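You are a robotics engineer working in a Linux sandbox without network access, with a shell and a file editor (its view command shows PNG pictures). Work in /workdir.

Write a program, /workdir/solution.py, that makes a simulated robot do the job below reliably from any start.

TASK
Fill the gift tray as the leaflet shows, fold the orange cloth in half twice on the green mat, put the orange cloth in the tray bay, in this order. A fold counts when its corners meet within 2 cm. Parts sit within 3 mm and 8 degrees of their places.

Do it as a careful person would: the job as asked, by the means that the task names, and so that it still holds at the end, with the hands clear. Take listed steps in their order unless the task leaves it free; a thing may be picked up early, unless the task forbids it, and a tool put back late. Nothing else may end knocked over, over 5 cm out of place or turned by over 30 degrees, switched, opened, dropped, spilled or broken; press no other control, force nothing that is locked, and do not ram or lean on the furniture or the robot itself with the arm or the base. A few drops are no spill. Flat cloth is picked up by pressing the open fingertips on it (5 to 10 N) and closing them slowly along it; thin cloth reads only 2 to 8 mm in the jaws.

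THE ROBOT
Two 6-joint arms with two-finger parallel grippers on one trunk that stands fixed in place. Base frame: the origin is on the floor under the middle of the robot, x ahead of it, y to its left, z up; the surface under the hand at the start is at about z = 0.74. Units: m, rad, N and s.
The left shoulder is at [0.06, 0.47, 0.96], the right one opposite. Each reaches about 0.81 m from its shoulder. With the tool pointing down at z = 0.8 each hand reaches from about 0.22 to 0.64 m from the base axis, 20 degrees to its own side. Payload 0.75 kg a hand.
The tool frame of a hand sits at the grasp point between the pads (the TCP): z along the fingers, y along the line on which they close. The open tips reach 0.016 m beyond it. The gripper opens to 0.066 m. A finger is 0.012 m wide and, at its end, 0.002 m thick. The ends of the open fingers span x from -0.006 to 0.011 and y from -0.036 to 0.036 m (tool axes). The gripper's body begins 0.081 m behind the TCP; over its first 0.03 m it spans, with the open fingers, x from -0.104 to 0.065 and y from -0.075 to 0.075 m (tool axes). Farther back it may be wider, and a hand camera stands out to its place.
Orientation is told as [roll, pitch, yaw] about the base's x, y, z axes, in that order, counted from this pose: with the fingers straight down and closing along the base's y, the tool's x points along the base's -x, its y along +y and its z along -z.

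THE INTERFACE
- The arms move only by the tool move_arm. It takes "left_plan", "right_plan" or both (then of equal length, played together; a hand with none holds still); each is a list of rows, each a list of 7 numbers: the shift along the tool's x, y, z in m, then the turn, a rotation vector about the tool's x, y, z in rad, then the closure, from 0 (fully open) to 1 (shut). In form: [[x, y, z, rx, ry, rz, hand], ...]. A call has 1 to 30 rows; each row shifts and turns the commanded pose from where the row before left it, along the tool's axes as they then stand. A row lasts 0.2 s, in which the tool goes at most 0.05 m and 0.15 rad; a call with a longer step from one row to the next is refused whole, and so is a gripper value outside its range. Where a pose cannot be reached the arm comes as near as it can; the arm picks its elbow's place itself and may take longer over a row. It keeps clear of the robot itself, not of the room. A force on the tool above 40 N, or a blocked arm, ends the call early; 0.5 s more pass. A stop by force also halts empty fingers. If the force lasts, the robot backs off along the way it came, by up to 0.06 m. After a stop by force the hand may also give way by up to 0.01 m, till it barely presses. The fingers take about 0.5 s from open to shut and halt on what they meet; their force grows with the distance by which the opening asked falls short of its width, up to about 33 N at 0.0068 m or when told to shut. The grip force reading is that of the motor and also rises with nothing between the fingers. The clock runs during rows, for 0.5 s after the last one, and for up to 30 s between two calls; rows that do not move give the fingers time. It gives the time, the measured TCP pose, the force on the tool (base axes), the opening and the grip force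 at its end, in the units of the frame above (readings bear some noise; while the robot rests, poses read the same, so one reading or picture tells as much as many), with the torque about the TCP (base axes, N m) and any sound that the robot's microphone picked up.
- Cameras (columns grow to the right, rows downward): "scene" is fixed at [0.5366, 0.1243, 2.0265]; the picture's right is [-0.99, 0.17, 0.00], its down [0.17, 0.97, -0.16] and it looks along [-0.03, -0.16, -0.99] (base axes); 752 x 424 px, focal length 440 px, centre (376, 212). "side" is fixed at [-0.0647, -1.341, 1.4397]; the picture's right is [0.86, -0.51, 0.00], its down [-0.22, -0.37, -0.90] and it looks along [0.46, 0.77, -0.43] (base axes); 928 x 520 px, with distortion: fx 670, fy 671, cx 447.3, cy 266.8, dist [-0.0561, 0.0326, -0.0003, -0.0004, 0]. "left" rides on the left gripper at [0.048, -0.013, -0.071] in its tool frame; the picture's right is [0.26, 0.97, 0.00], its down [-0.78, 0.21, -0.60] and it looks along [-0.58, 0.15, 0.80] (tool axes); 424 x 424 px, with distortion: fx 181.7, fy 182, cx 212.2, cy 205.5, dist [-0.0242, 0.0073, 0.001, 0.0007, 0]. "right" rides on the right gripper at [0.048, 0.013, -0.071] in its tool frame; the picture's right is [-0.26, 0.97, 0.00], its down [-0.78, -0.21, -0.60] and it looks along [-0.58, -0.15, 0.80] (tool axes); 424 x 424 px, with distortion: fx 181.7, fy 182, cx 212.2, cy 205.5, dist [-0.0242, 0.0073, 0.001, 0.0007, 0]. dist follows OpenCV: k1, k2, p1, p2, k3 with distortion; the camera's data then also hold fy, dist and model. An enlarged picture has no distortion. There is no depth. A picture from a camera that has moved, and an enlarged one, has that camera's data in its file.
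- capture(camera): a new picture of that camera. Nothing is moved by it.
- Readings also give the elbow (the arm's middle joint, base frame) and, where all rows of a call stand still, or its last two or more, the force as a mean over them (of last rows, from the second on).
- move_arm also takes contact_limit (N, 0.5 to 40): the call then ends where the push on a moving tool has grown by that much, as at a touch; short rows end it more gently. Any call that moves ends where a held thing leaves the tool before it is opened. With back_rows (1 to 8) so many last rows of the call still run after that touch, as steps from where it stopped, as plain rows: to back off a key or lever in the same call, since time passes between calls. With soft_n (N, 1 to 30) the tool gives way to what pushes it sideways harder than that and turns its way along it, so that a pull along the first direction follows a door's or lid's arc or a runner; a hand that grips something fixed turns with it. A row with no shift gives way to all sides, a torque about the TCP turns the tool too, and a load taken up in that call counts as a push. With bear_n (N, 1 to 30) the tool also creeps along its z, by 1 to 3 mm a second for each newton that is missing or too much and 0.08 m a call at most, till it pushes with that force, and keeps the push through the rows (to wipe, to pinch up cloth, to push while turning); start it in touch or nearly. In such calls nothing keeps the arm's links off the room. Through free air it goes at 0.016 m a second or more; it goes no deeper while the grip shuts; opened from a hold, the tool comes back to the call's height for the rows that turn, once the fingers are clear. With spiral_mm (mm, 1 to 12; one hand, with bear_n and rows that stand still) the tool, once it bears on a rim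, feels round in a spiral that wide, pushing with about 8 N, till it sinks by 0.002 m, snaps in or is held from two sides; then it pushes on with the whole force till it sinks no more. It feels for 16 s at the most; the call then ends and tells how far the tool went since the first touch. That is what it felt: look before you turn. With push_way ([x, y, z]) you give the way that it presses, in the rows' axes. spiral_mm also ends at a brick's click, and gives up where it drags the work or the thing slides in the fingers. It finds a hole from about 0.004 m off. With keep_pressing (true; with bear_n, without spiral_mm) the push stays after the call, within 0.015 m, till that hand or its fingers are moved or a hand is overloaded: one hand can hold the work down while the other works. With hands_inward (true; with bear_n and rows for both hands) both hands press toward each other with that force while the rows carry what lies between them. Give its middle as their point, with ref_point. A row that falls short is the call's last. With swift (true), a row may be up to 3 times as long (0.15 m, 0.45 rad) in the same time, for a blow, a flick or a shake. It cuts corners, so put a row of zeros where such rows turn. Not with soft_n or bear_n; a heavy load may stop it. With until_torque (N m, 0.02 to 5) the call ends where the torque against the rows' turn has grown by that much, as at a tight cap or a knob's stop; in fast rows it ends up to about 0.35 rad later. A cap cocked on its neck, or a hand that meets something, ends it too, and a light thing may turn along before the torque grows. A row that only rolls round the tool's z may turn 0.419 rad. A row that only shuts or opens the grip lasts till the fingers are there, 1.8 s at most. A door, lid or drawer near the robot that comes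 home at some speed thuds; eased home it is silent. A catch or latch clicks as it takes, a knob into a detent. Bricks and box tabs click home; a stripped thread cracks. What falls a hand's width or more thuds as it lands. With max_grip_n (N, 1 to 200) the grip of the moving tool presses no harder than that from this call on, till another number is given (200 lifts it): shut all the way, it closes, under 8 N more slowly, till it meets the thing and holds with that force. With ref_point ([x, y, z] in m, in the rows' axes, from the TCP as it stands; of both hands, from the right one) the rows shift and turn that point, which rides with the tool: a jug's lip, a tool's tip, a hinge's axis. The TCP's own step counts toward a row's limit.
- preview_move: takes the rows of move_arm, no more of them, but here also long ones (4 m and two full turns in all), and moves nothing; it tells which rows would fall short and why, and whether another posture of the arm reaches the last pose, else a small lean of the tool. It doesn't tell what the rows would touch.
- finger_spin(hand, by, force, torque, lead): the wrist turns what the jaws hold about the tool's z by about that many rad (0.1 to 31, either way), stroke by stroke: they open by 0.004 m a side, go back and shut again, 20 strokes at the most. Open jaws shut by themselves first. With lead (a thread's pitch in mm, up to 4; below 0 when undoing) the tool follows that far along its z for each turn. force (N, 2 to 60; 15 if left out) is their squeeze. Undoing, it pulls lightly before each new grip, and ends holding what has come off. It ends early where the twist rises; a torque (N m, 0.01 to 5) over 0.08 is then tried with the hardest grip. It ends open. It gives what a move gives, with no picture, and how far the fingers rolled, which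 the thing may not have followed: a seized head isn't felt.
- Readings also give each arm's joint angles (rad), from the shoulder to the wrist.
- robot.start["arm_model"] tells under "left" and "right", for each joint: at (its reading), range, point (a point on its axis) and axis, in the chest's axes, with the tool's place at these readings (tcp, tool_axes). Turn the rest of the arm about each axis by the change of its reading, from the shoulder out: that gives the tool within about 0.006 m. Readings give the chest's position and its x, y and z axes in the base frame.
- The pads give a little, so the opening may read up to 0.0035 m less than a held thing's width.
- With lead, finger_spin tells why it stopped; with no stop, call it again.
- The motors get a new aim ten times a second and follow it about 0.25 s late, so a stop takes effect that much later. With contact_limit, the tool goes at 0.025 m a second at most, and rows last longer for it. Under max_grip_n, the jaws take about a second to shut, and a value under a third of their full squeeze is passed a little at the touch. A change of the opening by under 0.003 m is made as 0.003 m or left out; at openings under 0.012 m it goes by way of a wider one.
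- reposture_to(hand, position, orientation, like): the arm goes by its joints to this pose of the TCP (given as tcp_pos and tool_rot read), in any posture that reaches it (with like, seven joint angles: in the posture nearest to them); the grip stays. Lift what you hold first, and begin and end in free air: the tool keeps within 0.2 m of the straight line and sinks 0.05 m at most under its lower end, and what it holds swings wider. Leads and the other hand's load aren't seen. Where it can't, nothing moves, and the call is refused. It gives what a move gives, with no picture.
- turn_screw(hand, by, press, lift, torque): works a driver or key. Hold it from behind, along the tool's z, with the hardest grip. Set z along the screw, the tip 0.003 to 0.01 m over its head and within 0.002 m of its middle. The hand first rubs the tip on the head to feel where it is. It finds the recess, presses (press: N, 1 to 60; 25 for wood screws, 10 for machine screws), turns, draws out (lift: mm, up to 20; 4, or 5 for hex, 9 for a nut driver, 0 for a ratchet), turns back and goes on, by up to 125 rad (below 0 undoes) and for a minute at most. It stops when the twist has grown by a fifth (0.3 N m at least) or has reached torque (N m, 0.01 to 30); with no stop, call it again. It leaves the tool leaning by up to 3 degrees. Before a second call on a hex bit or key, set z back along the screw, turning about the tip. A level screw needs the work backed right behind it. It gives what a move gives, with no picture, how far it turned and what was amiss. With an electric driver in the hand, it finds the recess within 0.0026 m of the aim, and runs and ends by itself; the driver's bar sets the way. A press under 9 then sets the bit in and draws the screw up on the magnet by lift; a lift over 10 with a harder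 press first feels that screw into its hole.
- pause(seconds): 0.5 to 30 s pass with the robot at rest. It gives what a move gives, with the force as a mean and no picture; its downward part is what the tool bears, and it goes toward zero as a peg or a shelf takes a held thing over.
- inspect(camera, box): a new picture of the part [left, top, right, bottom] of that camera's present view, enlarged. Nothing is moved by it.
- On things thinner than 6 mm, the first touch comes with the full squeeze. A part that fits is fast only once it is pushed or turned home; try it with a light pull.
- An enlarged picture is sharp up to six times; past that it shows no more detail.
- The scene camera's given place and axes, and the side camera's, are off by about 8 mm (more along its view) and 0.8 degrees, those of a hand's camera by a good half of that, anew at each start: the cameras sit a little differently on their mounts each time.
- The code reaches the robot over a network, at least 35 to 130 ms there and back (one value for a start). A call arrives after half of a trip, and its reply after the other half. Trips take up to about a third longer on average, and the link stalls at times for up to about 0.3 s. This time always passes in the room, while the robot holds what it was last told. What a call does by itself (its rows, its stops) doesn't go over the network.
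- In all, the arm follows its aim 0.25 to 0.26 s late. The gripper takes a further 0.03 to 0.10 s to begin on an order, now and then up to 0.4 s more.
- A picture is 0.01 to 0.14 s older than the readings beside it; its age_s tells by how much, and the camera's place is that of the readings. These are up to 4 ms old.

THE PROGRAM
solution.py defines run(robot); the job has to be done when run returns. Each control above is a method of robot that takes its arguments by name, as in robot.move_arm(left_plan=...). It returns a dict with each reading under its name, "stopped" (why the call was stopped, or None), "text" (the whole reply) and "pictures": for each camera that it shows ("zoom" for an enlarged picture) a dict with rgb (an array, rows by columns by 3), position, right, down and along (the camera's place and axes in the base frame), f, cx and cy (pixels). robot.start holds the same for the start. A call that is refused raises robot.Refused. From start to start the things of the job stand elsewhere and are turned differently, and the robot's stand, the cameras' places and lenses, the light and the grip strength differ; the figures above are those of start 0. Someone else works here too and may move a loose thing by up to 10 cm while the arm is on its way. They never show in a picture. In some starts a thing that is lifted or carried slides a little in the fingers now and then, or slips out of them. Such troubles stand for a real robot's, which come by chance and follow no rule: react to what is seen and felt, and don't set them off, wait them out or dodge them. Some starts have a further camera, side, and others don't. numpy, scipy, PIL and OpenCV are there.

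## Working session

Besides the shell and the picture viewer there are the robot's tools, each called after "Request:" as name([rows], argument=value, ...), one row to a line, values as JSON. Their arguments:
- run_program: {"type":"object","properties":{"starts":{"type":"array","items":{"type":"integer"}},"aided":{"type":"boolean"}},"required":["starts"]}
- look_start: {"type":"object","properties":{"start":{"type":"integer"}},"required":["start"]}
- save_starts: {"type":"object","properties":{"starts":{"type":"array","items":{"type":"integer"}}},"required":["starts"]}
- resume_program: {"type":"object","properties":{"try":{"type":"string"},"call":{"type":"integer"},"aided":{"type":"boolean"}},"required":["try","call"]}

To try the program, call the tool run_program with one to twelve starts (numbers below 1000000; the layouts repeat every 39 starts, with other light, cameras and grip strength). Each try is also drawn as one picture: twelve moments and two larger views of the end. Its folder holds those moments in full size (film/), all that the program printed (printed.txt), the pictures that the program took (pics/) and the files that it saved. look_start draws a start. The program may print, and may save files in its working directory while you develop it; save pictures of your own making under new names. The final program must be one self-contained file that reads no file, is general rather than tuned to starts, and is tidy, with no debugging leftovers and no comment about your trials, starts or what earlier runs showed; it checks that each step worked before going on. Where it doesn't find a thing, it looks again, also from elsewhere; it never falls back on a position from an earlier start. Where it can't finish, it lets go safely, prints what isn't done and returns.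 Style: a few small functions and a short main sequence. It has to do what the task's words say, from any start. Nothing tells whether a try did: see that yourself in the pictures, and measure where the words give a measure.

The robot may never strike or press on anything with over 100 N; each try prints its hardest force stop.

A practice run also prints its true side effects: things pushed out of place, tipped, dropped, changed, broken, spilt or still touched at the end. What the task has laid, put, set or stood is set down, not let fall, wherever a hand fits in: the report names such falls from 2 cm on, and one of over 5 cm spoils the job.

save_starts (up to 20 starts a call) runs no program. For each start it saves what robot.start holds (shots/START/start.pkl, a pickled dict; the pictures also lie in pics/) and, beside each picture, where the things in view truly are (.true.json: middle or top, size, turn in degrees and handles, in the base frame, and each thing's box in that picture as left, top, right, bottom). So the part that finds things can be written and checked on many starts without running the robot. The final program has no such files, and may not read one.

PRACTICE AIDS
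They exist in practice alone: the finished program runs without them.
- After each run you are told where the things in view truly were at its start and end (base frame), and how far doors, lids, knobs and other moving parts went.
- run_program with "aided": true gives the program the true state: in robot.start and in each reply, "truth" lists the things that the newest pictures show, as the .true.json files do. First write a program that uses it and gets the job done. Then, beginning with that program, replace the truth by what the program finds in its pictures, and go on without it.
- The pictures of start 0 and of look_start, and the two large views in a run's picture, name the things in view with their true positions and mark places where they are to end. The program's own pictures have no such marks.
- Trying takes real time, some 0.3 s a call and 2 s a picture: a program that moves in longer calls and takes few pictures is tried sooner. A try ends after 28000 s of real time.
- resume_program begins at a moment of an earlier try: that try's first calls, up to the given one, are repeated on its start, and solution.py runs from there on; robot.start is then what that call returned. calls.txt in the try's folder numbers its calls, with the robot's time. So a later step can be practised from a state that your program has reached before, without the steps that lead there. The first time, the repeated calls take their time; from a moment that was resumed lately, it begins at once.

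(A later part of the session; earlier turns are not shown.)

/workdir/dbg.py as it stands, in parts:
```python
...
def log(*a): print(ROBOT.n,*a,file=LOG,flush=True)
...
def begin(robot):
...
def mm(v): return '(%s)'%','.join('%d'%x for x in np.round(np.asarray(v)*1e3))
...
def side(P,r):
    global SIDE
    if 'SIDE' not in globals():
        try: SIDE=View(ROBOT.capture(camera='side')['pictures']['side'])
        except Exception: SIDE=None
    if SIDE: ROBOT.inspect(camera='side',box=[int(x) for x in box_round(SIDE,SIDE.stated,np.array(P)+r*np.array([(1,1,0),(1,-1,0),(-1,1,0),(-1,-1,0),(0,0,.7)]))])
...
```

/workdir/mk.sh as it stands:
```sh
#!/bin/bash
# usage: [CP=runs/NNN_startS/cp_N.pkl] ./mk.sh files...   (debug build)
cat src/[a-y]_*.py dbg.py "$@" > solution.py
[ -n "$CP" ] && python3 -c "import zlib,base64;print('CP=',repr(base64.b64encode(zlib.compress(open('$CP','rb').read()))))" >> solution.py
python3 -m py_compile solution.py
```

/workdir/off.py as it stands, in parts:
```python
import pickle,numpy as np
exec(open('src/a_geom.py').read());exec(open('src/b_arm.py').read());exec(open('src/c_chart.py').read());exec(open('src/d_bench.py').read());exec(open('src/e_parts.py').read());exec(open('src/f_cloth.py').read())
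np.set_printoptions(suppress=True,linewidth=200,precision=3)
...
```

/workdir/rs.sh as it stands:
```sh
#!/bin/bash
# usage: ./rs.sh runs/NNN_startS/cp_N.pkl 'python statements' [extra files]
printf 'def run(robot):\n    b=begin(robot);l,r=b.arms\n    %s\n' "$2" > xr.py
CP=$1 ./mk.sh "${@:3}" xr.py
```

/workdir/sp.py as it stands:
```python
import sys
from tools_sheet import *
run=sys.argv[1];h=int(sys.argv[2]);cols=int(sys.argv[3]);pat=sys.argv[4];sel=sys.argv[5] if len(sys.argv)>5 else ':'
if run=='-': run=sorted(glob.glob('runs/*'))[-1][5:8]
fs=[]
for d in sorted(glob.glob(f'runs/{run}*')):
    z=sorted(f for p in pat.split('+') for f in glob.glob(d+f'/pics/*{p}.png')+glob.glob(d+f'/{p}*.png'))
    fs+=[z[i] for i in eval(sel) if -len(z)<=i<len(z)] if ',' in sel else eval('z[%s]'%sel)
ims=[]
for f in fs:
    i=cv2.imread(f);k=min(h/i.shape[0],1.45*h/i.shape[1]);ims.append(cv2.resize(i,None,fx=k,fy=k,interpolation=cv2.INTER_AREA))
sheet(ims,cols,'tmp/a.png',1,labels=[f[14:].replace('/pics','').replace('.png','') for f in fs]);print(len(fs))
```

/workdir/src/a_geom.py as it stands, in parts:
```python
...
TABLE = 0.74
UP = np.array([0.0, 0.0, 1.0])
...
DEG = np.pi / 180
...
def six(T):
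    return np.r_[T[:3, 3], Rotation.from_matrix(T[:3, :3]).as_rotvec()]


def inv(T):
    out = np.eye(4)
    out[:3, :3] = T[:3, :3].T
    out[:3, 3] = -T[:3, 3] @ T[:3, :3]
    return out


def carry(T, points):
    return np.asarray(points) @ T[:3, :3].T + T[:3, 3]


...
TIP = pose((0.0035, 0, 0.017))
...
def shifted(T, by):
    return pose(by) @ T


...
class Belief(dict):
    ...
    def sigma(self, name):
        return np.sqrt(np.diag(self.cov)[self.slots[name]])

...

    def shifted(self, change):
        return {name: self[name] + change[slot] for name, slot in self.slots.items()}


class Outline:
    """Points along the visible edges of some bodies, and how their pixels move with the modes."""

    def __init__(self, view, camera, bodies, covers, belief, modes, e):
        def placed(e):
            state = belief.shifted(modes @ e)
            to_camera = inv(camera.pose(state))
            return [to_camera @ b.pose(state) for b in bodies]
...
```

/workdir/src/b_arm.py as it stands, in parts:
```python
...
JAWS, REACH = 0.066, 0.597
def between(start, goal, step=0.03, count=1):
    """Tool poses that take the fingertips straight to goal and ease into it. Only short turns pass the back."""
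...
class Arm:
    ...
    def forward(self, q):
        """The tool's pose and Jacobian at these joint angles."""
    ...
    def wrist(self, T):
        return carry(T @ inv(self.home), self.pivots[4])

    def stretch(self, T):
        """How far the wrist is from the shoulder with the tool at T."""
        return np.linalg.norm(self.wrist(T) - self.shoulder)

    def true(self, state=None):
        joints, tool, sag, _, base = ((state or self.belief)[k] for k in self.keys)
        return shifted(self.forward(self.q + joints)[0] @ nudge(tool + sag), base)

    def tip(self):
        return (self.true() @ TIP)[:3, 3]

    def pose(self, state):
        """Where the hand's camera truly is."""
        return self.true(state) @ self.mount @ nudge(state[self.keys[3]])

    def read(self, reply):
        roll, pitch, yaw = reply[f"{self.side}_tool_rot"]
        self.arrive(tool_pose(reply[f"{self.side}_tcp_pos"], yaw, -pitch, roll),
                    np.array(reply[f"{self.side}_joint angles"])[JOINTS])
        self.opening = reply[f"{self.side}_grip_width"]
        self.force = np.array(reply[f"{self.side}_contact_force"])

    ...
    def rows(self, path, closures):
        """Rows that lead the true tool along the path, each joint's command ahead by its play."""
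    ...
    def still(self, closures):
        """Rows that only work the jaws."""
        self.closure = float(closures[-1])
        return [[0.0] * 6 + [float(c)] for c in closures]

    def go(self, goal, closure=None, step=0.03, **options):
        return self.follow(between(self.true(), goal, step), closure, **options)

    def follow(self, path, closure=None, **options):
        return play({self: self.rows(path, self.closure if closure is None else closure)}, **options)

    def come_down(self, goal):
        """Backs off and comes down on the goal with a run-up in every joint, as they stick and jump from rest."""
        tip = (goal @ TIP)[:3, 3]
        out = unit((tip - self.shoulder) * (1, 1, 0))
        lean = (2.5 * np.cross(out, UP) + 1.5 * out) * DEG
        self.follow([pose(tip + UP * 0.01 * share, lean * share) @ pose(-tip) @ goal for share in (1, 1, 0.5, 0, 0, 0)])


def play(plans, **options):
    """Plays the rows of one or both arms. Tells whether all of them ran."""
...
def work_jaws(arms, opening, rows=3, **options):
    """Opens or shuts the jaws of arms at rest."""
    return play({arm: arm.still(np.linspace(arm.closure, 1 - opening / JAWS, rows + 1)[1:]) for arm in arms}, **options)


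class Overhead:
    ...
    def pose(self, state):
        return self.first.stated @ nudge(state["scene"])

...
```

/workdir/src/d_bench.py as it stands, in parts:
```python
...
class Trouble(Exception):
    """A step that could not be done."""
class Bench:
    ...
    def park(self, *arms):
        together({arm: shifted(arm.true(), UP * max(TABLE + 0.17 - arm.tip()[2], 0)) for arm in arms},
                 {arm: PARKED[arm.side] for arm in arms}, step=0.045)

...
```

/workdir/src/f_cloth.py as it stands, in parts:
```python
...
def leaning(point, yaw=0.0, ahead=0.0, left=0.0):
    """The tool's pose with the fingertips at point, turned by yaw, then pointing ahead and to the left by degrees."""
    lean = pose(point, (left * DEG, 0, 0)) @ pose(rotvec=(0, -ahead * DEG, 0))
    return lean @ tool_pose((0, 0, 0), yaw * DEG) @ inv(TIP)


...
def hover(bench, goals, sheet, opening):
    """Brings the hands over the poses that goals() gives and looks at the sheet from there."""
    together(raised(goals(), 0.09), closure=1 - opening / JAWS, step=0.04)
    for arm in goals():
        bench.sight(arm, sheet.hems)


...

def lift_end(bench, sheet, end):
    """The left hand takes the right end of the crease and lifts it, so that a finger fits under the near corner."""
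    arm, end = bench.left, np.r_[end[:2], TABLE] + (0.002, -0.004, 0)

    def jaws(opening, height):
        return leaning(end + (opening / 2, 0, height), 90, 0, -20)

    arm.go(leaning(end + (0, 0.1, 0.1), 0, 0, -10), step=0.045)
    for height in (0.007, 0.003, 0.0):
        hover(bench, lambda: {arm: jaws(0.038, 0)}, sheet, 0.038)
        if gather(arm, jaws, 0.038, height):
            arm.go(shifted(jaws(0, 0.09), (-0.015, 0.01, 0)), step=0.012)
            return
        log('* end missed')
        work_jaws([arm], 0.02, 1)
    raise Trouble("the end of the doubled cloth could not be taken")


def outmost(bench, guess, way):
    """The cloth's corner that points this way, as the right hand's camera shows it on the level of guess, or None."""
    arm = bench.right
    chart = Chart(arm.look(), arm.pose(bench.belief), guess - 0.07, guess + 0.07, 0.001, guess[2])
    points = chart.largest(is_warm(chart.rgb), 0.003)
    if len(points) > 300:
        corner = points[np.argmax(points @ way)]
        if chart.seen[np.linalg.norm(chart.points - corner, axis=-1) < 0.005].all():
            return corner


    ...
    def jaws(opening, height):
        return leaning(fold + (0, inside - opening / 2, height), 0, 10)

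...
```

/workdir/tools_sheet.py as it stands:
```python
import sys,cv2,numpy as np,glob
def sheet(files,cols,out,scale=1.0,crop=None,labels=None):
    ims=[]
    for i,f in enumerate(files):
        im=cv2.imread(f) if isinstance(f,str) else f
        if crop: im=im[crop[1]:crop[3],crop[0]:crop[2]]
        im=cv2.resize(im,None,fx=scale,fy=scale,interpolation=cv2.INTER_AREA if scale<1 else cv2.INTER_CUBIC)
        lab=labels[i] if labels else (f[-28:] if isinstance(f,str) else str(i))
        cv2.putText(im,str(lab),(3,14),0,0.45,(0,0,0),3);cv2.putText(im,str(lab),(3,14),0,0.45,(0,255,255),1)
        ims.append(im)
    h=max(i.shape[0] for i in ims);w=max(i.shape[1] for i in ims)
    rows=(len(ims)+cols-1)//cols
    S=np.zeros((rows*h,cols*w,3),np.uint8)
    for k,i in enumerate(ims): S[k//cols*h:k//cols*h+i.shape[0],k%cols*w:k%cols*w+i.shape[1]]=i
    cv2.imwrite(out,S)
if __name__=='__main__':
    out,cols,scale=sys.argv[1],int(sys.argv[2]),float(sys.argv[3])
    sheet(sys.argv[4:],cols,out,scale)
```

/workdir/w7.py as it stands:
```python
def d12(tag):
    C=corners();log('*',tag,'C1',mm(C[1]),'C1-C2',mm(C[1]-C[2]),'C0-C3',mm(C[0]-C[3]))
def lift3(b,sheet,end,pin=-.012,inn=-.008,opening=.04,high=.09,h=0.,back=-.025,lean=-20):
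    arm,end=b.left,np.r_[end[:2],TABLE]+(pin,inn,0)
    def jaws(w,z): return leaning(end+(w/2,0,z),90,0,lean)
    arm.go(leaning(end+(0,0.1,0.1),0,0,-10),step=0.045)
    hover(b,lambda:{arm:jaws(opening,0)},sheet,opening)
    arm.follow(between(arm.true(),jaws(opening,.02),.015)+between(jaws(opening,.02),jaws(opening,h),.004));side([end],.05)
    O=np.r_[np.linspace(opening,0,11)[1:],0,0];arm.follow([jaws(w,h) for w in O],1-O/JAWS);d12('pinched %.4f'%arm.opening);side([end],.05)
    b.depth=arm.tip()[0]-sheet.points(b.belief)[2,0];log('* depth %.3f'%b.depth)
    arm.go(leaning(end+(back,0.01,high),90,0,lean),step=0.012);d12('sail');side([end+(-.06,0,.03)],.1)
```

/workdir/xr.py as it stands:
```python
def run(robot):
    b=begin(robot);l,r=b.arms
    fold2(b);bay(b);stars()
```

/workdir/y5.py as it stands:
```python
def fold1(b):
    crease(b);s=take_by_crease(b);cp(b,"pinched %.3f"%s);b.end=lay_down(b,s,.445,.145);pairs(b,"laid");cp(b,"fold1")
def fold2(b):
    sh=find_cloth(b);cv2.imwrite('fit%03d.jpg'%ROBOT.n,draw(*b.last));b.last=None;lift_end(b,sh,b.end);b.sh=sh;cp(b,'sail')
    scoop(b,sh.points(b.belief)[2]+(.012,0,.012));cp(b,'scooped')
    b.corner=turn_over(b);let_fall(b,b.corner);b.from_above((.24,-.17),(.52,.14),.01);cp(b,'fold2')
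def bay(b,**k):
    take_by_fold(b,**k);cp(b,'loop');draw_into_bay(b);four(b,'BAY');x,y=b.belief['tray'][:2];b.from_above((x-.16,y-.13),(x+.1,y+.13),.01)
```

Request:
resume_program(try="081_start1", call=195, aided=true)

```text
start 1: the program crashed; ended at 325 s after 17 calls; force stops 0; side effects: gift cloth is still touched; picture: runs/110_start1/film.png
truly, at the start (base frame, m): incense stand middle [0.493, -0.096, 0.757], turned 58.0 degrees; blue powder jar middle [0.398, -0.11, 0.765], turned -89.0 degrees; brass bell middle [0.353, -0.034, 0.779], turned 152.0 degrees; green powder jar middle [0.579, -0.018, 0.765], turned -121.0 degrees; brass candlestick middle [0.477, -0.012, 0.763], turned -71.0 degrees; white candle middle [0.261, -0.127, 0.765], turned -165.0 degrees; stubby incense stick middle [0.26, -0.024, 0.758], turned -95.0 degrees; orange cloth middle [0.484, 0.206, 0.742], its own corners [[0.321, 0.377, 0.74], [0.307, 0.048, 0.74], [0.647, 0.033, 0.74], [0.661, 0.363, 0.74]], 100% lying open; green mat top [0.547, 0.02, 0.74], turned -90.0 degrees; tray bay top [0.365, -0.285, 0.745], turned -90.0 degrees; red-lined gift tray middle [0.396, -0.285, 0.752], turned -90.0 degrees
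truly, at the end (base frame, m): incense stand middle [0.511, -0.191, 0.769], turned 57.0 degrees; blue powder jar middle [0.511, -0.232, 0.777], turned -80.0 degrees; brass bell middle [0.513, -0.283, 0.791], turned 151.0 degrees; green powder jar middle [0.511, -0.331, 0.777], turned 148.0 degrees; brass candlestick middle [0.512, -0.377, 0.775], turned -56.0 degrees; white candle middle [0.513, -0.377, 0.807], turned -166.0 degrees; stubby incense stick middle [0.512, -0.191, 0.792], turned -96.0 degrees; orange cloth middle [0.373, 0.135, 0.743], its own corners [[0.288, 0.299, 0.74], [0.317, -0.035, 0.741], [0.313, -0.042, 0.74], [0.284, 0.296, 0.74]], 46% lying open; green mat top [0.547, 0.02, 0.74], turned -90.0 degrees; tray bay top [0.365, -0.285, 0.745], turned -90.0 degrees; gold parcel middle [0.337, -0.675, 0.757], turned -85.0 degrees; red-lined gift tray middle [0.396, -0.285, 0.752], turned -90.0 degrees; wick packet middle [0.447, -0.675, 0.755], turned -93.0 degrees; teal box lid flap middle [0.412, -0.783, 0.741], turned to 0.0 degrees (shut 90.0, open 0.0); leaflet middle [0.781, -0.178, 0.873], turned -89.0 degrees; teal box left lid wing middle [0.276, -0.896, 0.741], turned to 0.0 degrees (shut 90.0, open 0.0)
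truly, parts that move: teal box lid flap turns from 90 (shut) to 0 (open) degrees: 0 at the start, 0 to 0 on the way, 0 at the end; teal box left lid wing turns from 90 (shut) to 0 (open) degrees: 0 at the start, 0 to 0 on the way, 0 at the end; teal box lid turns from 90 (shut) to 0 (open) degrees: 0 at the start, 0 to 0 on the way, 0 at the end
Traceback (most recent call last):
  File "solution.py", line 1467, in run
    fold2(b);bay(b);stars()
    ~~~~~^^^
  File "solution.py", line 1460, in fold2
    sh=find_cloth(b);cv2.imwrite('fit%03d.jpg'%ROBOT.n,draw(*b.last));b.last=None;lift_end(b,sh,b.end);b.sh=sh;cp(b,'sail')
                                                                                  ~~~~~~~~^^^^^^^^^^^^
  File "solution.py", line 1237, in lift_end
    raise Trouble("the end of the doubled cloth could not be taken")
<run_path>.Trouble: the end of the doubled cloth could not be taken
```

```bash
cd /workdir; python3 sp.py - 330 4 zoom 1:
```

```text
Traceback (most recent call last):
  File "/workdir/sp.py", line 12, in <module>
    sheet(ims,cols,'tmp/a.png',1,labels=[f[14:].replace('/pics','').replace('.png','') for f in fs]);print(len(fs))
    ~~~~~^^^^^^^^^^^^^^^^^^^^^^^^^^^^^^^^^^^^^^^^^^^^^^^^^^^^^^^^^^^^^^^^^^^^^^^^^^^^^^^^^^^^^^^^^^^
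  File "/workdir/tools_sheet.py", line 11, in sheet
    h=max(i.shape[0] for i in ims);w=max(i.shape[1] for i in ims)
ValueError: max() iterable argument is empty
```

View /workdir/tmp/a.png

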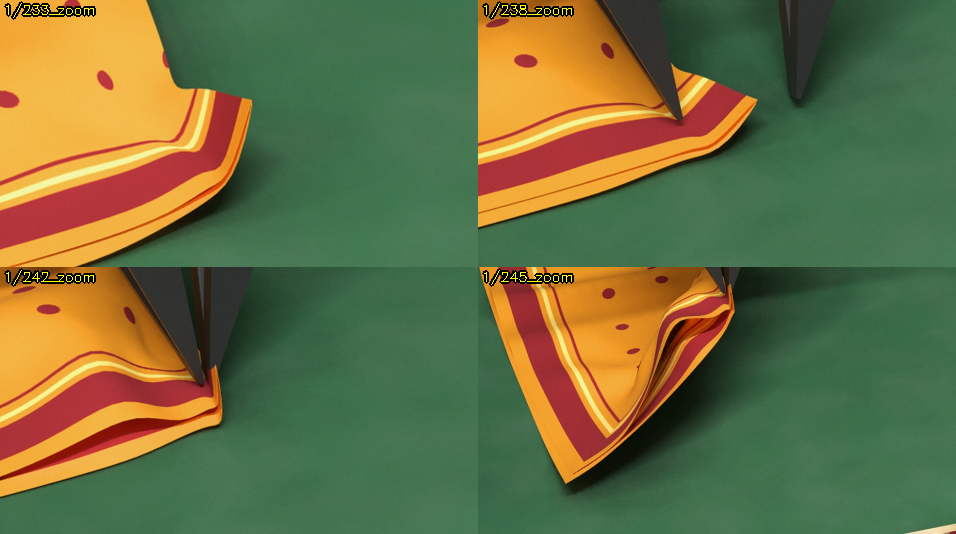

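```bash
cd /workdir; cut -c1-260 runs/110_start1/log.txt | sed 's/sight l.* d /sight d /'; sed 's/sight l.* d /sight d /' runs/109_start1/log.txt | cut -c1-200; python3 sp.py - 500 3 left
```

```text
199 sight d [-1.2 -2.2 -0.6] [ 0.1 -0.3  0.2] tip [472.3   2.  823.5] AMISS ['h4']
201 * end missed
204 sight d [0.7 3.3 1.2] [-0.3 -0.3  0.8] tip [460.1   2.1 818.4] AMISS ['h3', 'h4']
206 * end missed
209 sight d [-0.9  1.4  0.8] [-0.3 -0.1  0.2] tip [460.8   0.9 814.2] AMISS ['h3', 'h4']
211 * end missed
202 sight d [-0.3 -2.6  3.8] [-0.9 -1.2  0.6] tip [470.6  -2.  824.3] 
206 * pinched 0.0017 C1 (317,-36,1) C1-C2 (2,7,1) C0-C3 (4,3,0)
207 * depth 0.133
209 * sail C1 (311,-37,13) C1-C2 (5,8,0) C0-C3 (4,5,0)
210 checkpoint 
3
```

View /workdir/tmp/a.png

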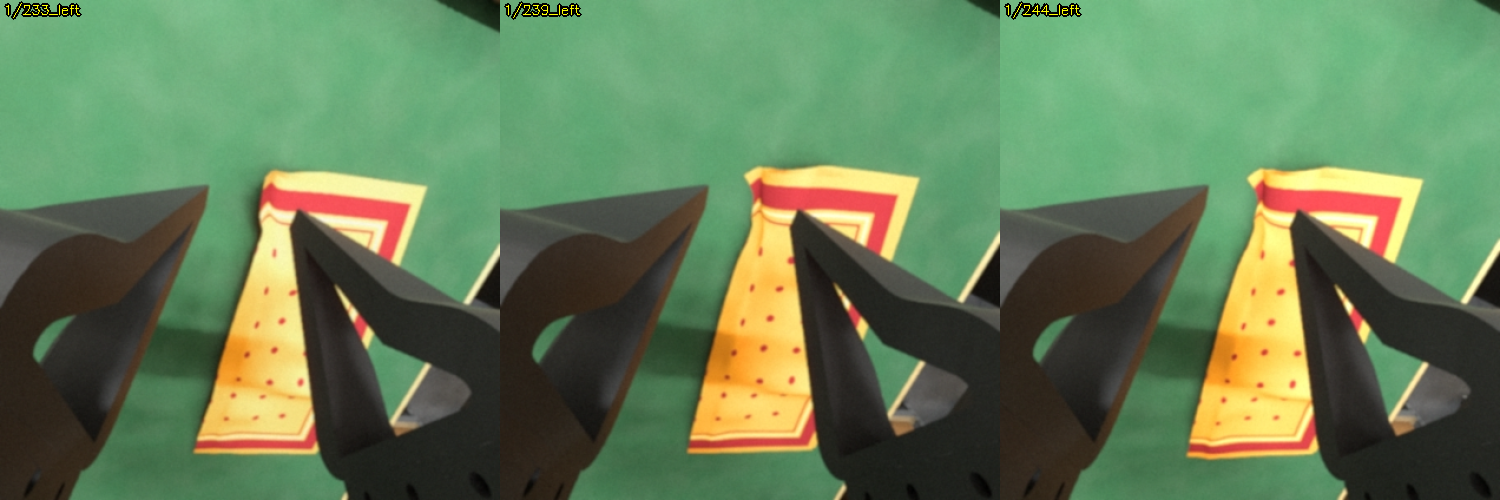

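```bash
cd /workdir; sed -i "s/        log('\* end missed')/        log('* end missed', arm.opening, mm(arm.tip()), arm.force)/" src/f_cloth.py; cat runs/110_start1/calls.txt | sed -n '196,212p'; ./rs.sh runs/081_start1/cp_195.pkl 'try: fold2(b);bay(b)
    except Trouble as e: print(e)
    stars()' y5.py
```

```text
196 291.1 s inspect
197 294.1 s move_arm
198 298.0 s move_arm
199 298.1 s capture
200 301.6 s move_arm
201 304.8 s move_arm
202 305.8 s move_arm
203 307.4 s move_arm
204 307.5 s capture
205 310.9 s move_arm
206 314.1 s move_arm
207 315.1 s move_arm
208 316.8 s move_arm
209 316.9 s capture
210 320.5 s move_arm
211 323.7 s move_arm
212 324.7 s move_arm
```

Request:
resume_program(try="081_start1", call=195, aided=true)

```text
start 1: the program ran to its end; ended at 325 s after 17 calls; force stops 0; side effects: gift cloth is still touched; picture: runs/111_start1/film.png
truly, at the start (base frame, m): incense stand middle [0.493, -0.096, 0.757], turned 58.0 degrees; blue powder jar middle [0.398, -0.11, 0.765], turned -89.0 degrees; brass bell middle [0.353, -0.034, 0.779], turned 152.0 degrees; green powder jar middle [0.579, -0.018, 0.765], turned -121.0 degrees; brass candlestick middle [0.477, -0.012, 0.763], turned -71.0 degrees; white candle middle [0.261, -0.127, 0.765], turned -165.0 degrees; stubby incense stick middle [0.26, -0.024, 0.758], turned -95.0 degrees; orange cloth middle [0.484, 0.206, 0.742], its own corners [[0.321, 0.377, 0.74], [0.307, 0.048, 0.74], [0.647, 0.033, 0.74], [0.661, 0.363, 0.74]], 100% lying open; green mat top [0.547, 0.02, 0.74], turned -90.0 degrees; tray bay top [0.365, -0.285, 0.745], turned -90.0 degrees; red-lined gift tray middle [0.396, -0.285, 0.752], turned -90.0 degrees
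truly, at the end (base frame, m): incense stand middle [0.511, -0.191, 0.769], turned 57.0 degrees; blue powder jar middle [0.511, -0.232, 0.777], turned -80.0 degrees; brass bell middle [0.513, -0.283, 0.791], turned 151.0 degrees; green powder jar middle [0.511, -0.331, 0.777], turned 148.0 degrees; brass candlestick middle [0.512, -0.377, 0.775], turned -56.0 degrees; white candle middle [0.513, -0.377, 0.807], turned -166.0 degrees; stubby incense stick middle [0.512, -0.191, 0.792], turned -96.0 degrees; orange cloth middle [0.372, 0.137, 0.743], its own corners [[0.288, 0.302, 0.74], [0.314, -0.032, 0.741], [0.309, -0.041, 0.74], [0.285, 0.298, 0.74]], 46% lying open; green mat top [0.547, 0.02, 0.74], turned -90.0 degrees; tray bay top [0.365, -0.285, 0.745], turned -90.0 degrees; gold parcel middle [0.337, -0.675, 0.757], turned -85.0 degrees; red-lined gift tray middle [0.396, -0.285, 0.752], turned -90.0 degrees; wick packet middle [0.447, -0.675, 0.755], turned -93.0 degrees; teal box lid flap middle [0.412, -0.783, 0.741], turned to 0.0 degrees (shut 90.0, open 0.0); leaflet middle [0.781, -0.178, 0.873], turned -89.0 degrees; teal box left lid wing middle [0.276, -0.896, 0.741], turned to 0.0 degrees (shut 90.0, open 0.0)
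truly, parts that move: teal box lid flap turns from 90 (shut) to 0 (open) degrees: 0 at the start, 0 to 0 on the way, 0 at the end; teal box left lid wing turns from 90 (shut) to 0 (open) degrees: 0 at the start, 0 to 0 on the way, 0 at the end; teal box lid turns from 90 (shut) to 0 (open) degrees: 0 at the start, 0 to 0 on the way, 0 at the end
the end of the doubled cloth could not be taken
201 * end missed 0.0 (454,2,747) [ 11.5 -10.3   0.9]
206 * end missed 0.0 (457,0,748) [11.2 -9.7  0.3]
211 * end missed 0.0 (465,4,747) [13.4 -8.   1.5]
```

```bash
cd /workdir; cat > w8.py <<'E'
def gather(arm, jaws, opening, height):
    above = jaws(opening, 0.02);P=[(jaws(0,0)@TIP)[:3,3]]
    arm.follow(between(arm.true(), above, 0.015) + between(above, jaws(opening, height), 0.004));side(P,.03);log('*',mm(arm.tip()),mm((jaws(opening,height)@TIP)[:3,3]),arm.force)
    O = np.r_[np.linspace(opening, 0, 12)[1:], 0, 0]
    for o in (O[:5],O[5:9],O[9:]):
        arm.follow([jaws(width, height) for width in o], 1 - o / JAWS);side(P,.03);log('*',mm(arm.tip()),mm((jaws(o[-1],height)@TIP)[:3,3]),arm.force,arm.opening)
    raise Trouble('x')
E
./rs.sh runs/081_start1/cp_195.pkl 'r.go(tool_pose((.5,-.5,1.05)),step=.045)
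    try: fold2(b);bay(b)
    except Trouble as e: print(e)
    stars()' y5.py w8.py
```

```text
(no output)
```

Request:
resume_program(try="081_start1", call=195, aided=true)

```text
start 1: the program ran to its end; ended at 309 s after 14 calls; force stops 0; side effects: gift cloth is still touched; picture: runs/112_start1/film.png
truly, at the start (base frame, m): incense stand middle [0.493, -0.096, 0.757], turned 58.0 degrees; blue powder jar middle [0.398, -0.11, 0.765], turned -89.0 degrees; brass bell middle [0.353, -0.034, 0.779], turned 152.0 degrees; green powder jar middle [0.579, -0.018, 0.765], turned -121.0 degrees; brass candlestick middle [0.477, -0.012, 0.763], turned -71.0 degrees; white candle middle [0.261, -0.127, 0.765], turned -165.0 degrees; stubby incense stick middle [0.26, -0.024, 0.758], turned -95.0 degrees; orange cloth middle [0.484, 0.206, 0.742], its own corners [[0.321, 0.377, 0.74], [0.307, 0.048, 0.74], [0.647, 0.033, 0.74], [0.661, 0.363, 0.74]], 100% lying open; green mat top [0.547, 0.02, 0.74], turned -90.0 degrees; tray bay top [0.365, -0.285, 0.745], turned -90.0 degrees; red-lined gift tray middle [0.396, -0.285, 0.752], turned -90.0 degrees
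truly, at the end (base frame, m): incense stand middle [0.511, -0.191, 0.769], turned 57.0 degrees; blue powder jar middle [0.511, -0.232, 0.777], turned -80.0 degrees; brass bell middle [0.513, -0.283, 0.791], turned 151.0 degrees; green powder jar middle [0.511, -0.331, 0.777], turned 148.0 degrees; brass candlestick middle [0.512, -0.377, 0.775], turned -56.0 degrees; white candle middle [0.513, -0.377, 0.807], turned -166.0 degrees; stubby incense stick middle [0.512, -0.191, 0.792], turned -96.0 degrees; orange cloth middle [0.374, 0.136, 0.743], its own corners [[0.287, 0.3, 0.74], [0.317, -0.035, 0.741], [0.313, -0.042, 0.74], [0.284, 0.296, 0.74]], 47% lying open; green mat top [0.547, 0.02, 0.74], turned -90.0 degrees; tray bay top [0.365, -0.285, 0.745], turned -90.0 degrees; red-lined gift tray middle [0.396, -0.285, 0.752], turned -90.0 degrees; wick packet middle [0.447, -0.675, 0.755], turned -93.0 degrees; gold parcel middle [0.337, -0.675, 0.757], turned -85.0 degrees; leaflet middle [0.781, -0.178, 0.873], turned -89.0 degrees; teal box lid flap middle [0.412, -0.783, 0.741], turned to 0.0 degrees (shut 90.0, open 0.0)
truly, parts that move: teal box lid flap turns from 90 (shut) to 0 (open) degrees: 0 at the start, 0 to 0 on the way, 0 at the end; teal box left lid wing turns from 90 (shut) to 0 (open) degrees: 0 at the start, 0 to 0 on the way, 0 at the end; teal box lid turns from 90 (shut) to 0 (open) degrees: 0 at the start, 0 to 0 on the way, 0 at the end
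x
203 * (474,-2,752) (470,0,747) [-4.3  3.6  3.9]
205 * (466,-1,751) (461,0,747) [ 12.4 -10.1  -1. ] 0.021
207 * (457,-1,751) (454,0,747) [11.  -8.6  0.3] 0.0059
209 * (452,1,751) (451,0,747) [10.2 -7.7  1.9] 0.0
```

```bash
cd /workdir; python3 sp.py - 330 2 zoom 1:
```

```text
4
```

View /workdir/tmp/a.png

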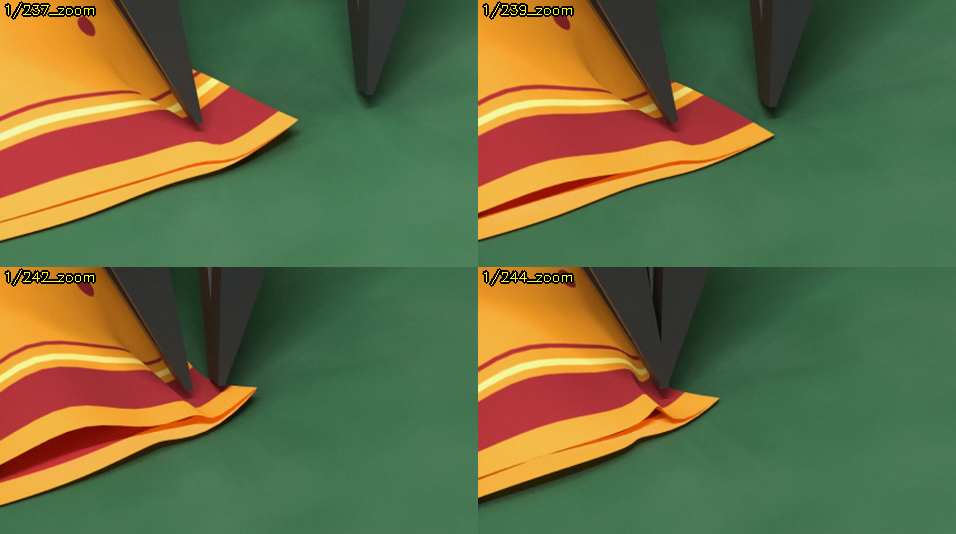

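```bash
cd /workdir; python3 - <<'E'
exec(open('off.py').read())
for a,l in((0,-20),(-14,-20),(-14,-30),(-14,-36),(-18,-36)):
    print(a,l,[round(L.stretch(leaning((.47,-.004,TABLE+h),90,a,l)),3) for h in(0,.09)])
E
```

```text
0 -20 [np.float64(0.571), np.float64(0.575)]
-14 -20 [np.float64(0.611), np.float64(0.614)]
-14 -30 [np.float64(0.591), np.float64(0.592)]
-14 -36 [np.float64(0.581), np.float64(0.58)]
-18 -36 [np.float64(0.594), np.float64(0.593)]
```

```bash
cd /workdir; python3 - <<'E'
s=open('src/a_geom.py').read()
s=s.replace('''    def shifted(self, change):
        return {name: self[name] + change[slot] for name, slot in self.slots.items()}
''','''    def shifted(self, change):
        return {name: self[name] + change[slot] for name, slot in self.slots.items()}

    def measure(self, names, miss, sigma):
        """Learns that miss(state), which depends on the named numbers, is zero within sigma."""
        modes = self.modes(names)
        slopes = np.array([miss(self.shifted(1e-3 * mode)) - miss(self) for mode in modes.T]) / 1e-3
        shared, total = modes @ slopes, slopes @ slopes + sigma ** 2
        self.update(self.shifted(-shared * miss(self) / total))
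        self.cov -= np.outer(shared, shared) / total
''')
open('src/a_geom.py','w').write(s)
s=open('src/b_arm.py').read()
s=s.replace('''    def come_down(self, goal):''','''    def feel_table(self, goal):
        """Sets a fingertip on the bare table at goal, and learns its height from that."""
        ends = [(x, y * self.opening / 2, 0.017) for x in (-0.0015, 0.0085) for y in (-1, 1)]
        self.go(shifted(goal, UP * (TABLE + 0.012 - carry(goal, ends)[:, 2].min())), step=0.015)
        play({self: self.still([self.closure] * 2)}, bear_n=1)
        log('* feel', self.side, mm([carry(self.true(), ends)[:, 2].min() - TABLE]), self.force)
        self.belief.measure(self.keys, lambda state: carry(self.true(state), ends)[:, 2].min() - TABLE, 0.001)

    def come_down(self, goal):''')
open('src/b_arm.py','w').write(s)
s=open('src/f_cloth.py').read()
a,b=s.index('def lift_end('),s.index('def outmost(')
s=s[:a]+'''def lift_end(bench, sheet, end):
    """The left hand takes the right end of the crease and lifts it, so that a finger fits under the near corner."""
    arm, end = bench.left, np.r_[end[:2], TABLE] + (-0.002, -0.005, 0)

    def jaws(opening, height):
        return leaning(end + UP * height, 90, -8, -26) @ pose((0, -opening / 2, 0))

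    arm.go(leaning(end + (0, 0.1, 0.1), 0, 0, -10), step=0.045)
    hover(bench, lambda: {arm: jaws(0.04, 0)}, sheet, 0.04)
    arm.feel_table(shifted(jaws(0.04, 0), (0.04, 0.06, 0)))
    for height in (0.009, 0.006, 0.003):
        arm.go(jaws(0.04, 0.04), 1 - 0.04 / JAWS, step=0.015)
        if gather(arm, jaws, 0.04, height):
            arm.go(leaning(end + (-0.012, 0.01, 0.09), 90, 0, -22), step=0.012)
            return
        log('* end missed', arm.opening, mm(arm.tip()), arm.force)
        work_jaws([arm], 0.02, 1)
    raise Trouble("the end of the doubled cloth could not be taken")


'''+s[b:]
open('src/f_cloth.py','w').write(s)
exec(open('off.py').read())
T=leaning((0,0,0),90,-8,-26)@pose((0,-.02,0));print((T@TIP)[:3,3],(T@TIP@pose((0,.02,0)))[:3,3],(T@TIP@pose((0,-.02,0)))[:3,3])
E
sed -i "s/    raise Trouble('x')/    return has_cloth(arm)/" w8.py
./rs.sh runs/081_start1/cp_195.pkl 'r.go(tool_pose((.5,-.5,1.05)),step=.045)
    sh=find_cloth(b);b.last=None;lift_end(b,sh,b.end);d12("sail")
    stars()' y5.py w7.py w8.py
```

```text
[ 0.02  -0.001 -0.003] [ 0.  0. -0.] [ 0.04  -0.002 -0.005]
```

Request:
resume_program(try="081_start1", call=195, aided=true)

```text
start 1: the program ran to its end; ended at 315 s after 19 calls; force stops 0; side effects: gift cloth is still touched; picture: runs/113_start1/film.png
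truly, at the start (base frame, m): incense stand middle [0.493, -0.096, 0.757], turned 58.0 degrees; blue powder jar middle [0.398, -0.11, 0.765], turned -89.0 degrees; brass bell middle [0.353, -0.034, 0.779], turned 152.0 degrees; green powder jar middle [0.579, -0.018, 0.765], turned -121.0 degrees; brass candlestick middle [0.477, -0.012, 0.763], turned -71.0 degrees; white candle middle [0.261, -0.127, 0.765], turned -165.0 degrees; stubby incense stick middle [0.26, -0.024, 0.758], turned -95.0 degrees; orange cloth middle [0.484, 0.206, 0.742], its own corners [[0.321, 0.377, 0.74], [0.307, 0.048, 0.74], [0.647, 0.033, 0.74], [0.661, 0.363, 0.74]], 100% lying open; green mat top [0.547, 0.02, 0.74], turned -90.0 degrees; tray bay top [0.365, -0.285, 0.745], turned -90.0 degrees; red-lined gift tray middle [0.396, -0.285, 0.752], turned -90.0 degrees
truly, at the end (base frame, m): incense stand middle [0.511, -0.191, 0.769], turned 57.0 degrees; blue powder jar middle [0.511, -0.232, 0.777], turned -80.0 degrees; brass bell middle [0.513, -0.283, 0.791], turned 151.0 degrees; green powder jar middle [0.511, -0.331, 0.777], turned 148.0 degrees; brass candlestick middle [0.512, -0.377, 0.775], turned -56.0 degrees; white candle middle [0.513, -0.377, 0.807], turned -166.0 degrees; stubby incense stick middle [0.512, -0.191, 0.792], turned -96.0 degrees; orange cloth middle [0.374, 0.131, 0.762], its own corners [[0.293, 0.293, 0.74], [0.338, -0.036, 0.741], [0.338, -0.046, 0.74], [0.29, 0.288, 0.74]], 41% lying open; green mat top [0.547, 0.02, 0.74], turned -90.0 degrees; tray bay top [0.365, -0.285, 0.745], turned -90.0 degrees; red-lined gift tray middle [0.396, -0.285, 0.752], turned -90.0 degrees; wick packet middle [0.447, -0.675, 0.755], turned -93.0 degrees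; gold parcel middle [0.337, -0.675, 0.757], turned -85.0 degrees; leaflet middle [0.781, -0.178, 0.873], turned -89.0 degrees; teal box lid flap middle [0.412, -0.783, 0.741], turned to 0.0 degrees (shut 90.0, open 0.0)
truly, parts that move: teal box lid flap turns from 90 (shut) to 0 (open) degrees: 0 at the start, 0 to 0 on the way, 0 at the end; teal box left lid wing turns from 90 (shut) to 0 (open) degrees: 0 at the start, 0 to 0 on the way, 0 at the end; teal box lid turns from 90 (shut) to 0 (open) degrees: 0 at the start, 0 to 0 on the way, 0 at the end
202 * feel left (22) [ 1.3 -0.2  3.2]
206 * (470,-3,755) (467,-2,746) [-7.7  7.   2.3]
208 * (458,0,739) (458,-2,748) [ 14.2 -11.3  -5.3] 0.0218
210 * (448,-2,749) (451,-1,749) [11.8 -8.6 -5.4] 0.0076
212 * (447,0,749) (447,-1,749) [ 11.9 -10.4   0. ] 0.0017
214 * sail C1 (338,-36,1) C1-C2 (1,10,1) C0-C3 (3,5,0)
```

```bash
cd /workdir; python3 sp.py - 300 4 zoom 1:
```

```text
4
```

View /workdir/tmp/a.png

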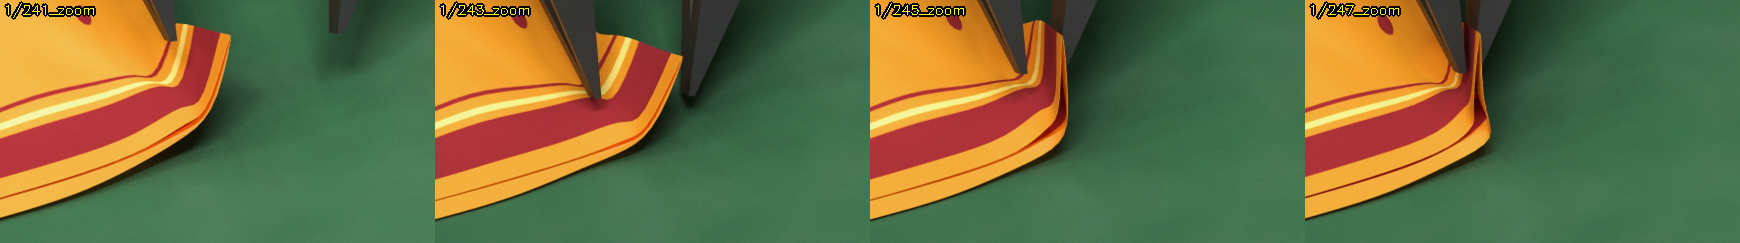

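```bash
cd /workdir; cat > w9.py <<'E'
def jog(a,d,n=5):
    T=a.forward(a.aim)[0];rows=[]
    for k in range(n):
        a.aim=a.aim+d/n;G=a.forward(a.aim)[0];rows.append([*map(float,six(inv(T)@G)),0.]);T=G
    r=ROBOT.move_arm(**{a.side+'_plan':rows});a.read(r);return (a.aim-a.q)/DEG
def run(robot):
    b=begin(robot);b.park(*b.arms)
    for a,s in((b.left,1),(b.right,-1)):
        for p,l in(((.3,.45),0),((.42,.3),0),((.46,.15),-10),((.46,0),-25)):
            a.go(leaning((p[0],s*p[1],.9),0,0,s*l),step=.045);d=np.ones(6)*3*DEG*np.array([1,-1,1,1,1,1])
            u=[];v=[]
            for k in range(2): u.append(jog(a,d));v.append(jog(a,-d))
            u,v=np.mean(u,0),np.mean(v,0);w=a.wrist(a.true())
            print(a.side[0],'%.2f'%np.linalg.norm((w-a.shoulder)[:2]),((u-v)/2*np.sign(d)).round(2),((u+v)/2).round(1)[1:3])
        b.park(a)
E
./mk.sh w9.py
```

```text
(no output)
```

Request:
run_program(starts=[1,26], aided=true)

```text
start 1: the program ran to its end; ended at 78 s after 43 calls; force stops 0; side effects: none; picture: runs/114_start1/film.png
truly, at the start (base frame, m): incense stand middle [0.493, -0.096, 0.757], turned 58.0 degrees; blue powder jar middle [0.398, -0.11, 0.765], turned -89.0 degrees; brass bell middle [0.353, -0.034, 0.779], turned 152.0 degrees; green powder jar middle [0.579, -0.018, 0.765], turned -121.0 degrees; brass candlestick middle [0.477, -0.012, 0.763], turned -71.0 degrees; white candle middle [0.261, -0.127, 0.765], turned -165.0 degrees; stubby incense stick middle [0.26, -0.024, 0.758], turned -95.0 degrees; orange cloth middle [0.484, 0.206, 0.742], its own corners [[0.321, 0.377, 0.74], [0.307, 0.048, 0.74], [0.647, 0.033, 0.74], [0.661, 0.363, 0.74]], 100% lying open; green mat top [0.547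, 0.02, 0.74], turned -90.0 degrees; tray bay top [0.365, -0.285, 0.745], turned -90.0 degrees; red-lined gift tray middle [0.396, -0.285, 0.752], turned -90.0 degrees
truly, at the end (base frame, m): incense stand middle [0.493, -0.096, 0.757], turned 58.0 degrees; blue powder jar middle [0.398, -0.11, 0.765], turned -89.0 degrees; brass bell middle [0.353, -0.034, 0.779], turned 152.0 degrees; green powder jar middle [0.579, -0.018, 0.765], turned -121.0 degrees; brass candlestick middle [0.477, -0.012, 0.763], turned -71.0 degrees; white candle middle [0.261, -0.127, 0.765], turned -165.0 degrees; stubby incense stick middle [0.26, -0.024, 0.758], turned -95.0 degrees; orange cloth middle [0.484, 0.206, 0.742], its own corners [[0.321, 0.377, 0.74], [0.307, 0.048, 0.74], [0.647, 0.033, 0.74], [0.661, 0.363, 0.74]], 100% lying open; green mat top [0.547, 0.02, 0.74], turned -90.0 degrees; tray bay top [0.365, -0.285, 0.745], turned -90.0 degrees; gold parcel middle [0.337, -0.675, 0.757], turned -85.0 degrees; wick packet middle [0.447, -0.675, 0.755], turned -93.0 degrees; teal box lid flap middle [0.412, -0.783, 0.741], turned to 0.0 degrees (shut 90.0, open 0.0); teal box left lid wing middle [0.276, -0.896, 0.741], turned to 0.0 degrees (shut 90.0, open 0.0); teal box lid middle [0.412, -0.899, 0.741], turned to 0.0 degrees (shut 90.0, open 0.0)
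truly, parts that move: teal box lid flap turns from 90 (shut) to 0 (open) degrees: 0 at the start, 0 to 0 on the way, 0 at the end; teal box left lid wing turns from 90 (shut) to 0 (open) degrees: 0 at the start, 0 to 0 on the way, 0 at the end; teal box lid turns from 90 (shut) to 0 (open) degrees: 0 at the start, 0 to 0 on the way, 0 at the end
l 0.24 [0.23 0.46 0.43 0.15 0.16 0.21] [ 0.1 -0.4]
l 0.41 [0.04 0.66 0.31 0.3  0.28 0.01] [-0.4 -0. ]
l 0.49 [-0.03  0.83  0.5   0.3   0.17  0.  ] [-0.6  0.2]
l 0.55 [0.06 0.97 0.36 0.07 0.29 0.29] [-0.7  0.1]
r 0.25 [0.1  0.36 0.37 0.28 0.25 0.07] [-0.1 -0.1]
r 0.40 [ 0.04  0.5   0.24  0.3   0.42 -0.01] [-0.3 -0. ]
r 0.49 [0.13 0.74 0.28 0.11 0.32 0.22] [-0.6  0.1]
r 0.55 [0.16 0.89 0.38 0.19 0.18 0.32] [-0.8  0. ]

start 26: the program ran to its end; ended at 78 s after 43 calls; force stops 0; side effects: none; picture: runs/114_start26/film.png
truly, at the start (base frame, m): incense stand middle [0.64, -0.279, 0.757], turned 61.0 degrees; blue powder jar middle [0.573, -0.253, 0.765], turned -34.0 degrees; brass bell middle [0.311, -0.193, 0.779], turned 134.0 degrees; green powder jar middle [0.404, -0.229, 0.765], turned 25.0 degrees; brass candlestick middle [0.429, -0.147, 0.763], turned -25.0 degrees; white candle middle [0.499, -0.204, 0.765], turned -28.0 degrees; stubby incense stick middle [0.668, -0.196, 0.758], turned -98.0 degrees; orange cloth middle [0.529, 0.063, 0.742], its own corners [[0.359, 0.227, 0.74], [0.359, -0.102, 0.74], [0.699, -0.103, 0.74], [0.699, 0.227, 0.74]], 100% lying open; green mat top [0.597, -0.13, 0.74], turned -90.0 degrees; tray bay top [0.415, -0.435, 0.745], turned -90.0 degrees; red-lined gift tray middle [0.446, -0.435, 0.752], turned -90.0 degrees
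truly, at the end (base frame, m): incense stand middle [0.64, -0.279, 0.757], turned 61.0 degrees; blue powder jar middle [0.573, -0.253, 0.765], turned -34.0 degrees; brass bell middle [0.311, -0.193, 0.779], turned 134.0 degrees; green powder jar middle [0.404, -0.229, 0.765], turned 25.0 degrees; brass candlestick middle [0.429, -0.147, 0.763], turned -25.0 degrees; white candle middle [0.499, -0.204, 0.765], turned -28.0 degrees; stubby incense stick middle [0.668, -0.196, 0.758], turned -98.0 degrees; orange cloth middle [0.529, 0.063, 0.742], its own corners [[0.359, 0.227, 0.74], [0.359, -0.102, 0.74], [0.699, -0.103, 0.74], [0.699, 0.227, 0.74]], 100% lying open; green mat top [0.597, -0.13, 0.74], turned -90.0 degrees; tray bay top [0.415, -0.435, 0.745], turned -90.0 degrees; gold parcel middle [0.387, -0.825, 0.757], turned -85.0 degrees; floor fan vanes middle [0.497, 0.734, 0.99], turned to 0.0 degrees (shut 0.0, open 180.0); red-lined gift tray middle [0.446, -0.435, 0.752], turned -90.0 degrees; wick packet middle [0.497, -0.825, 0.755], turned -93.0 degrees
truly, parts that move: floor fan vanes turns from 0 (shut) to 180 (open) degrees: 0 at the start, 0 to 0 on the way, 0 at the end
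l 0.25 [0.13 0.41 0.38 0.21 0.28 0.04] [-0.1 -0.4]
l 0.40 [ 0.09  0.53  0.24  0.38  0.25 -0.06] [-0.1 -0.4]
l 0.49 [0.11 0.82 0.5  0.27 0.22 0.05] [-0.4 -0.1]
l 0.55 [0.11 0.83 0.17 0.11 0.15 0.21] [-0.5  0. ]
r 0.25 [0.21 0.37 0.3  0.22 0.46 0.08] [ 0. -0.]
r 0.40 [0.16 0.66 0.45 0.18 0.25 0.23] [-0.5  0.2]
r 0.49 [0.14 0.69 0.2  0.09 0.45 0.16] [-0.8  0.2]
r 0.55 [0.12 0.81 0.01 0.1  0.62 0.43] [-0.9 -0. ]
```

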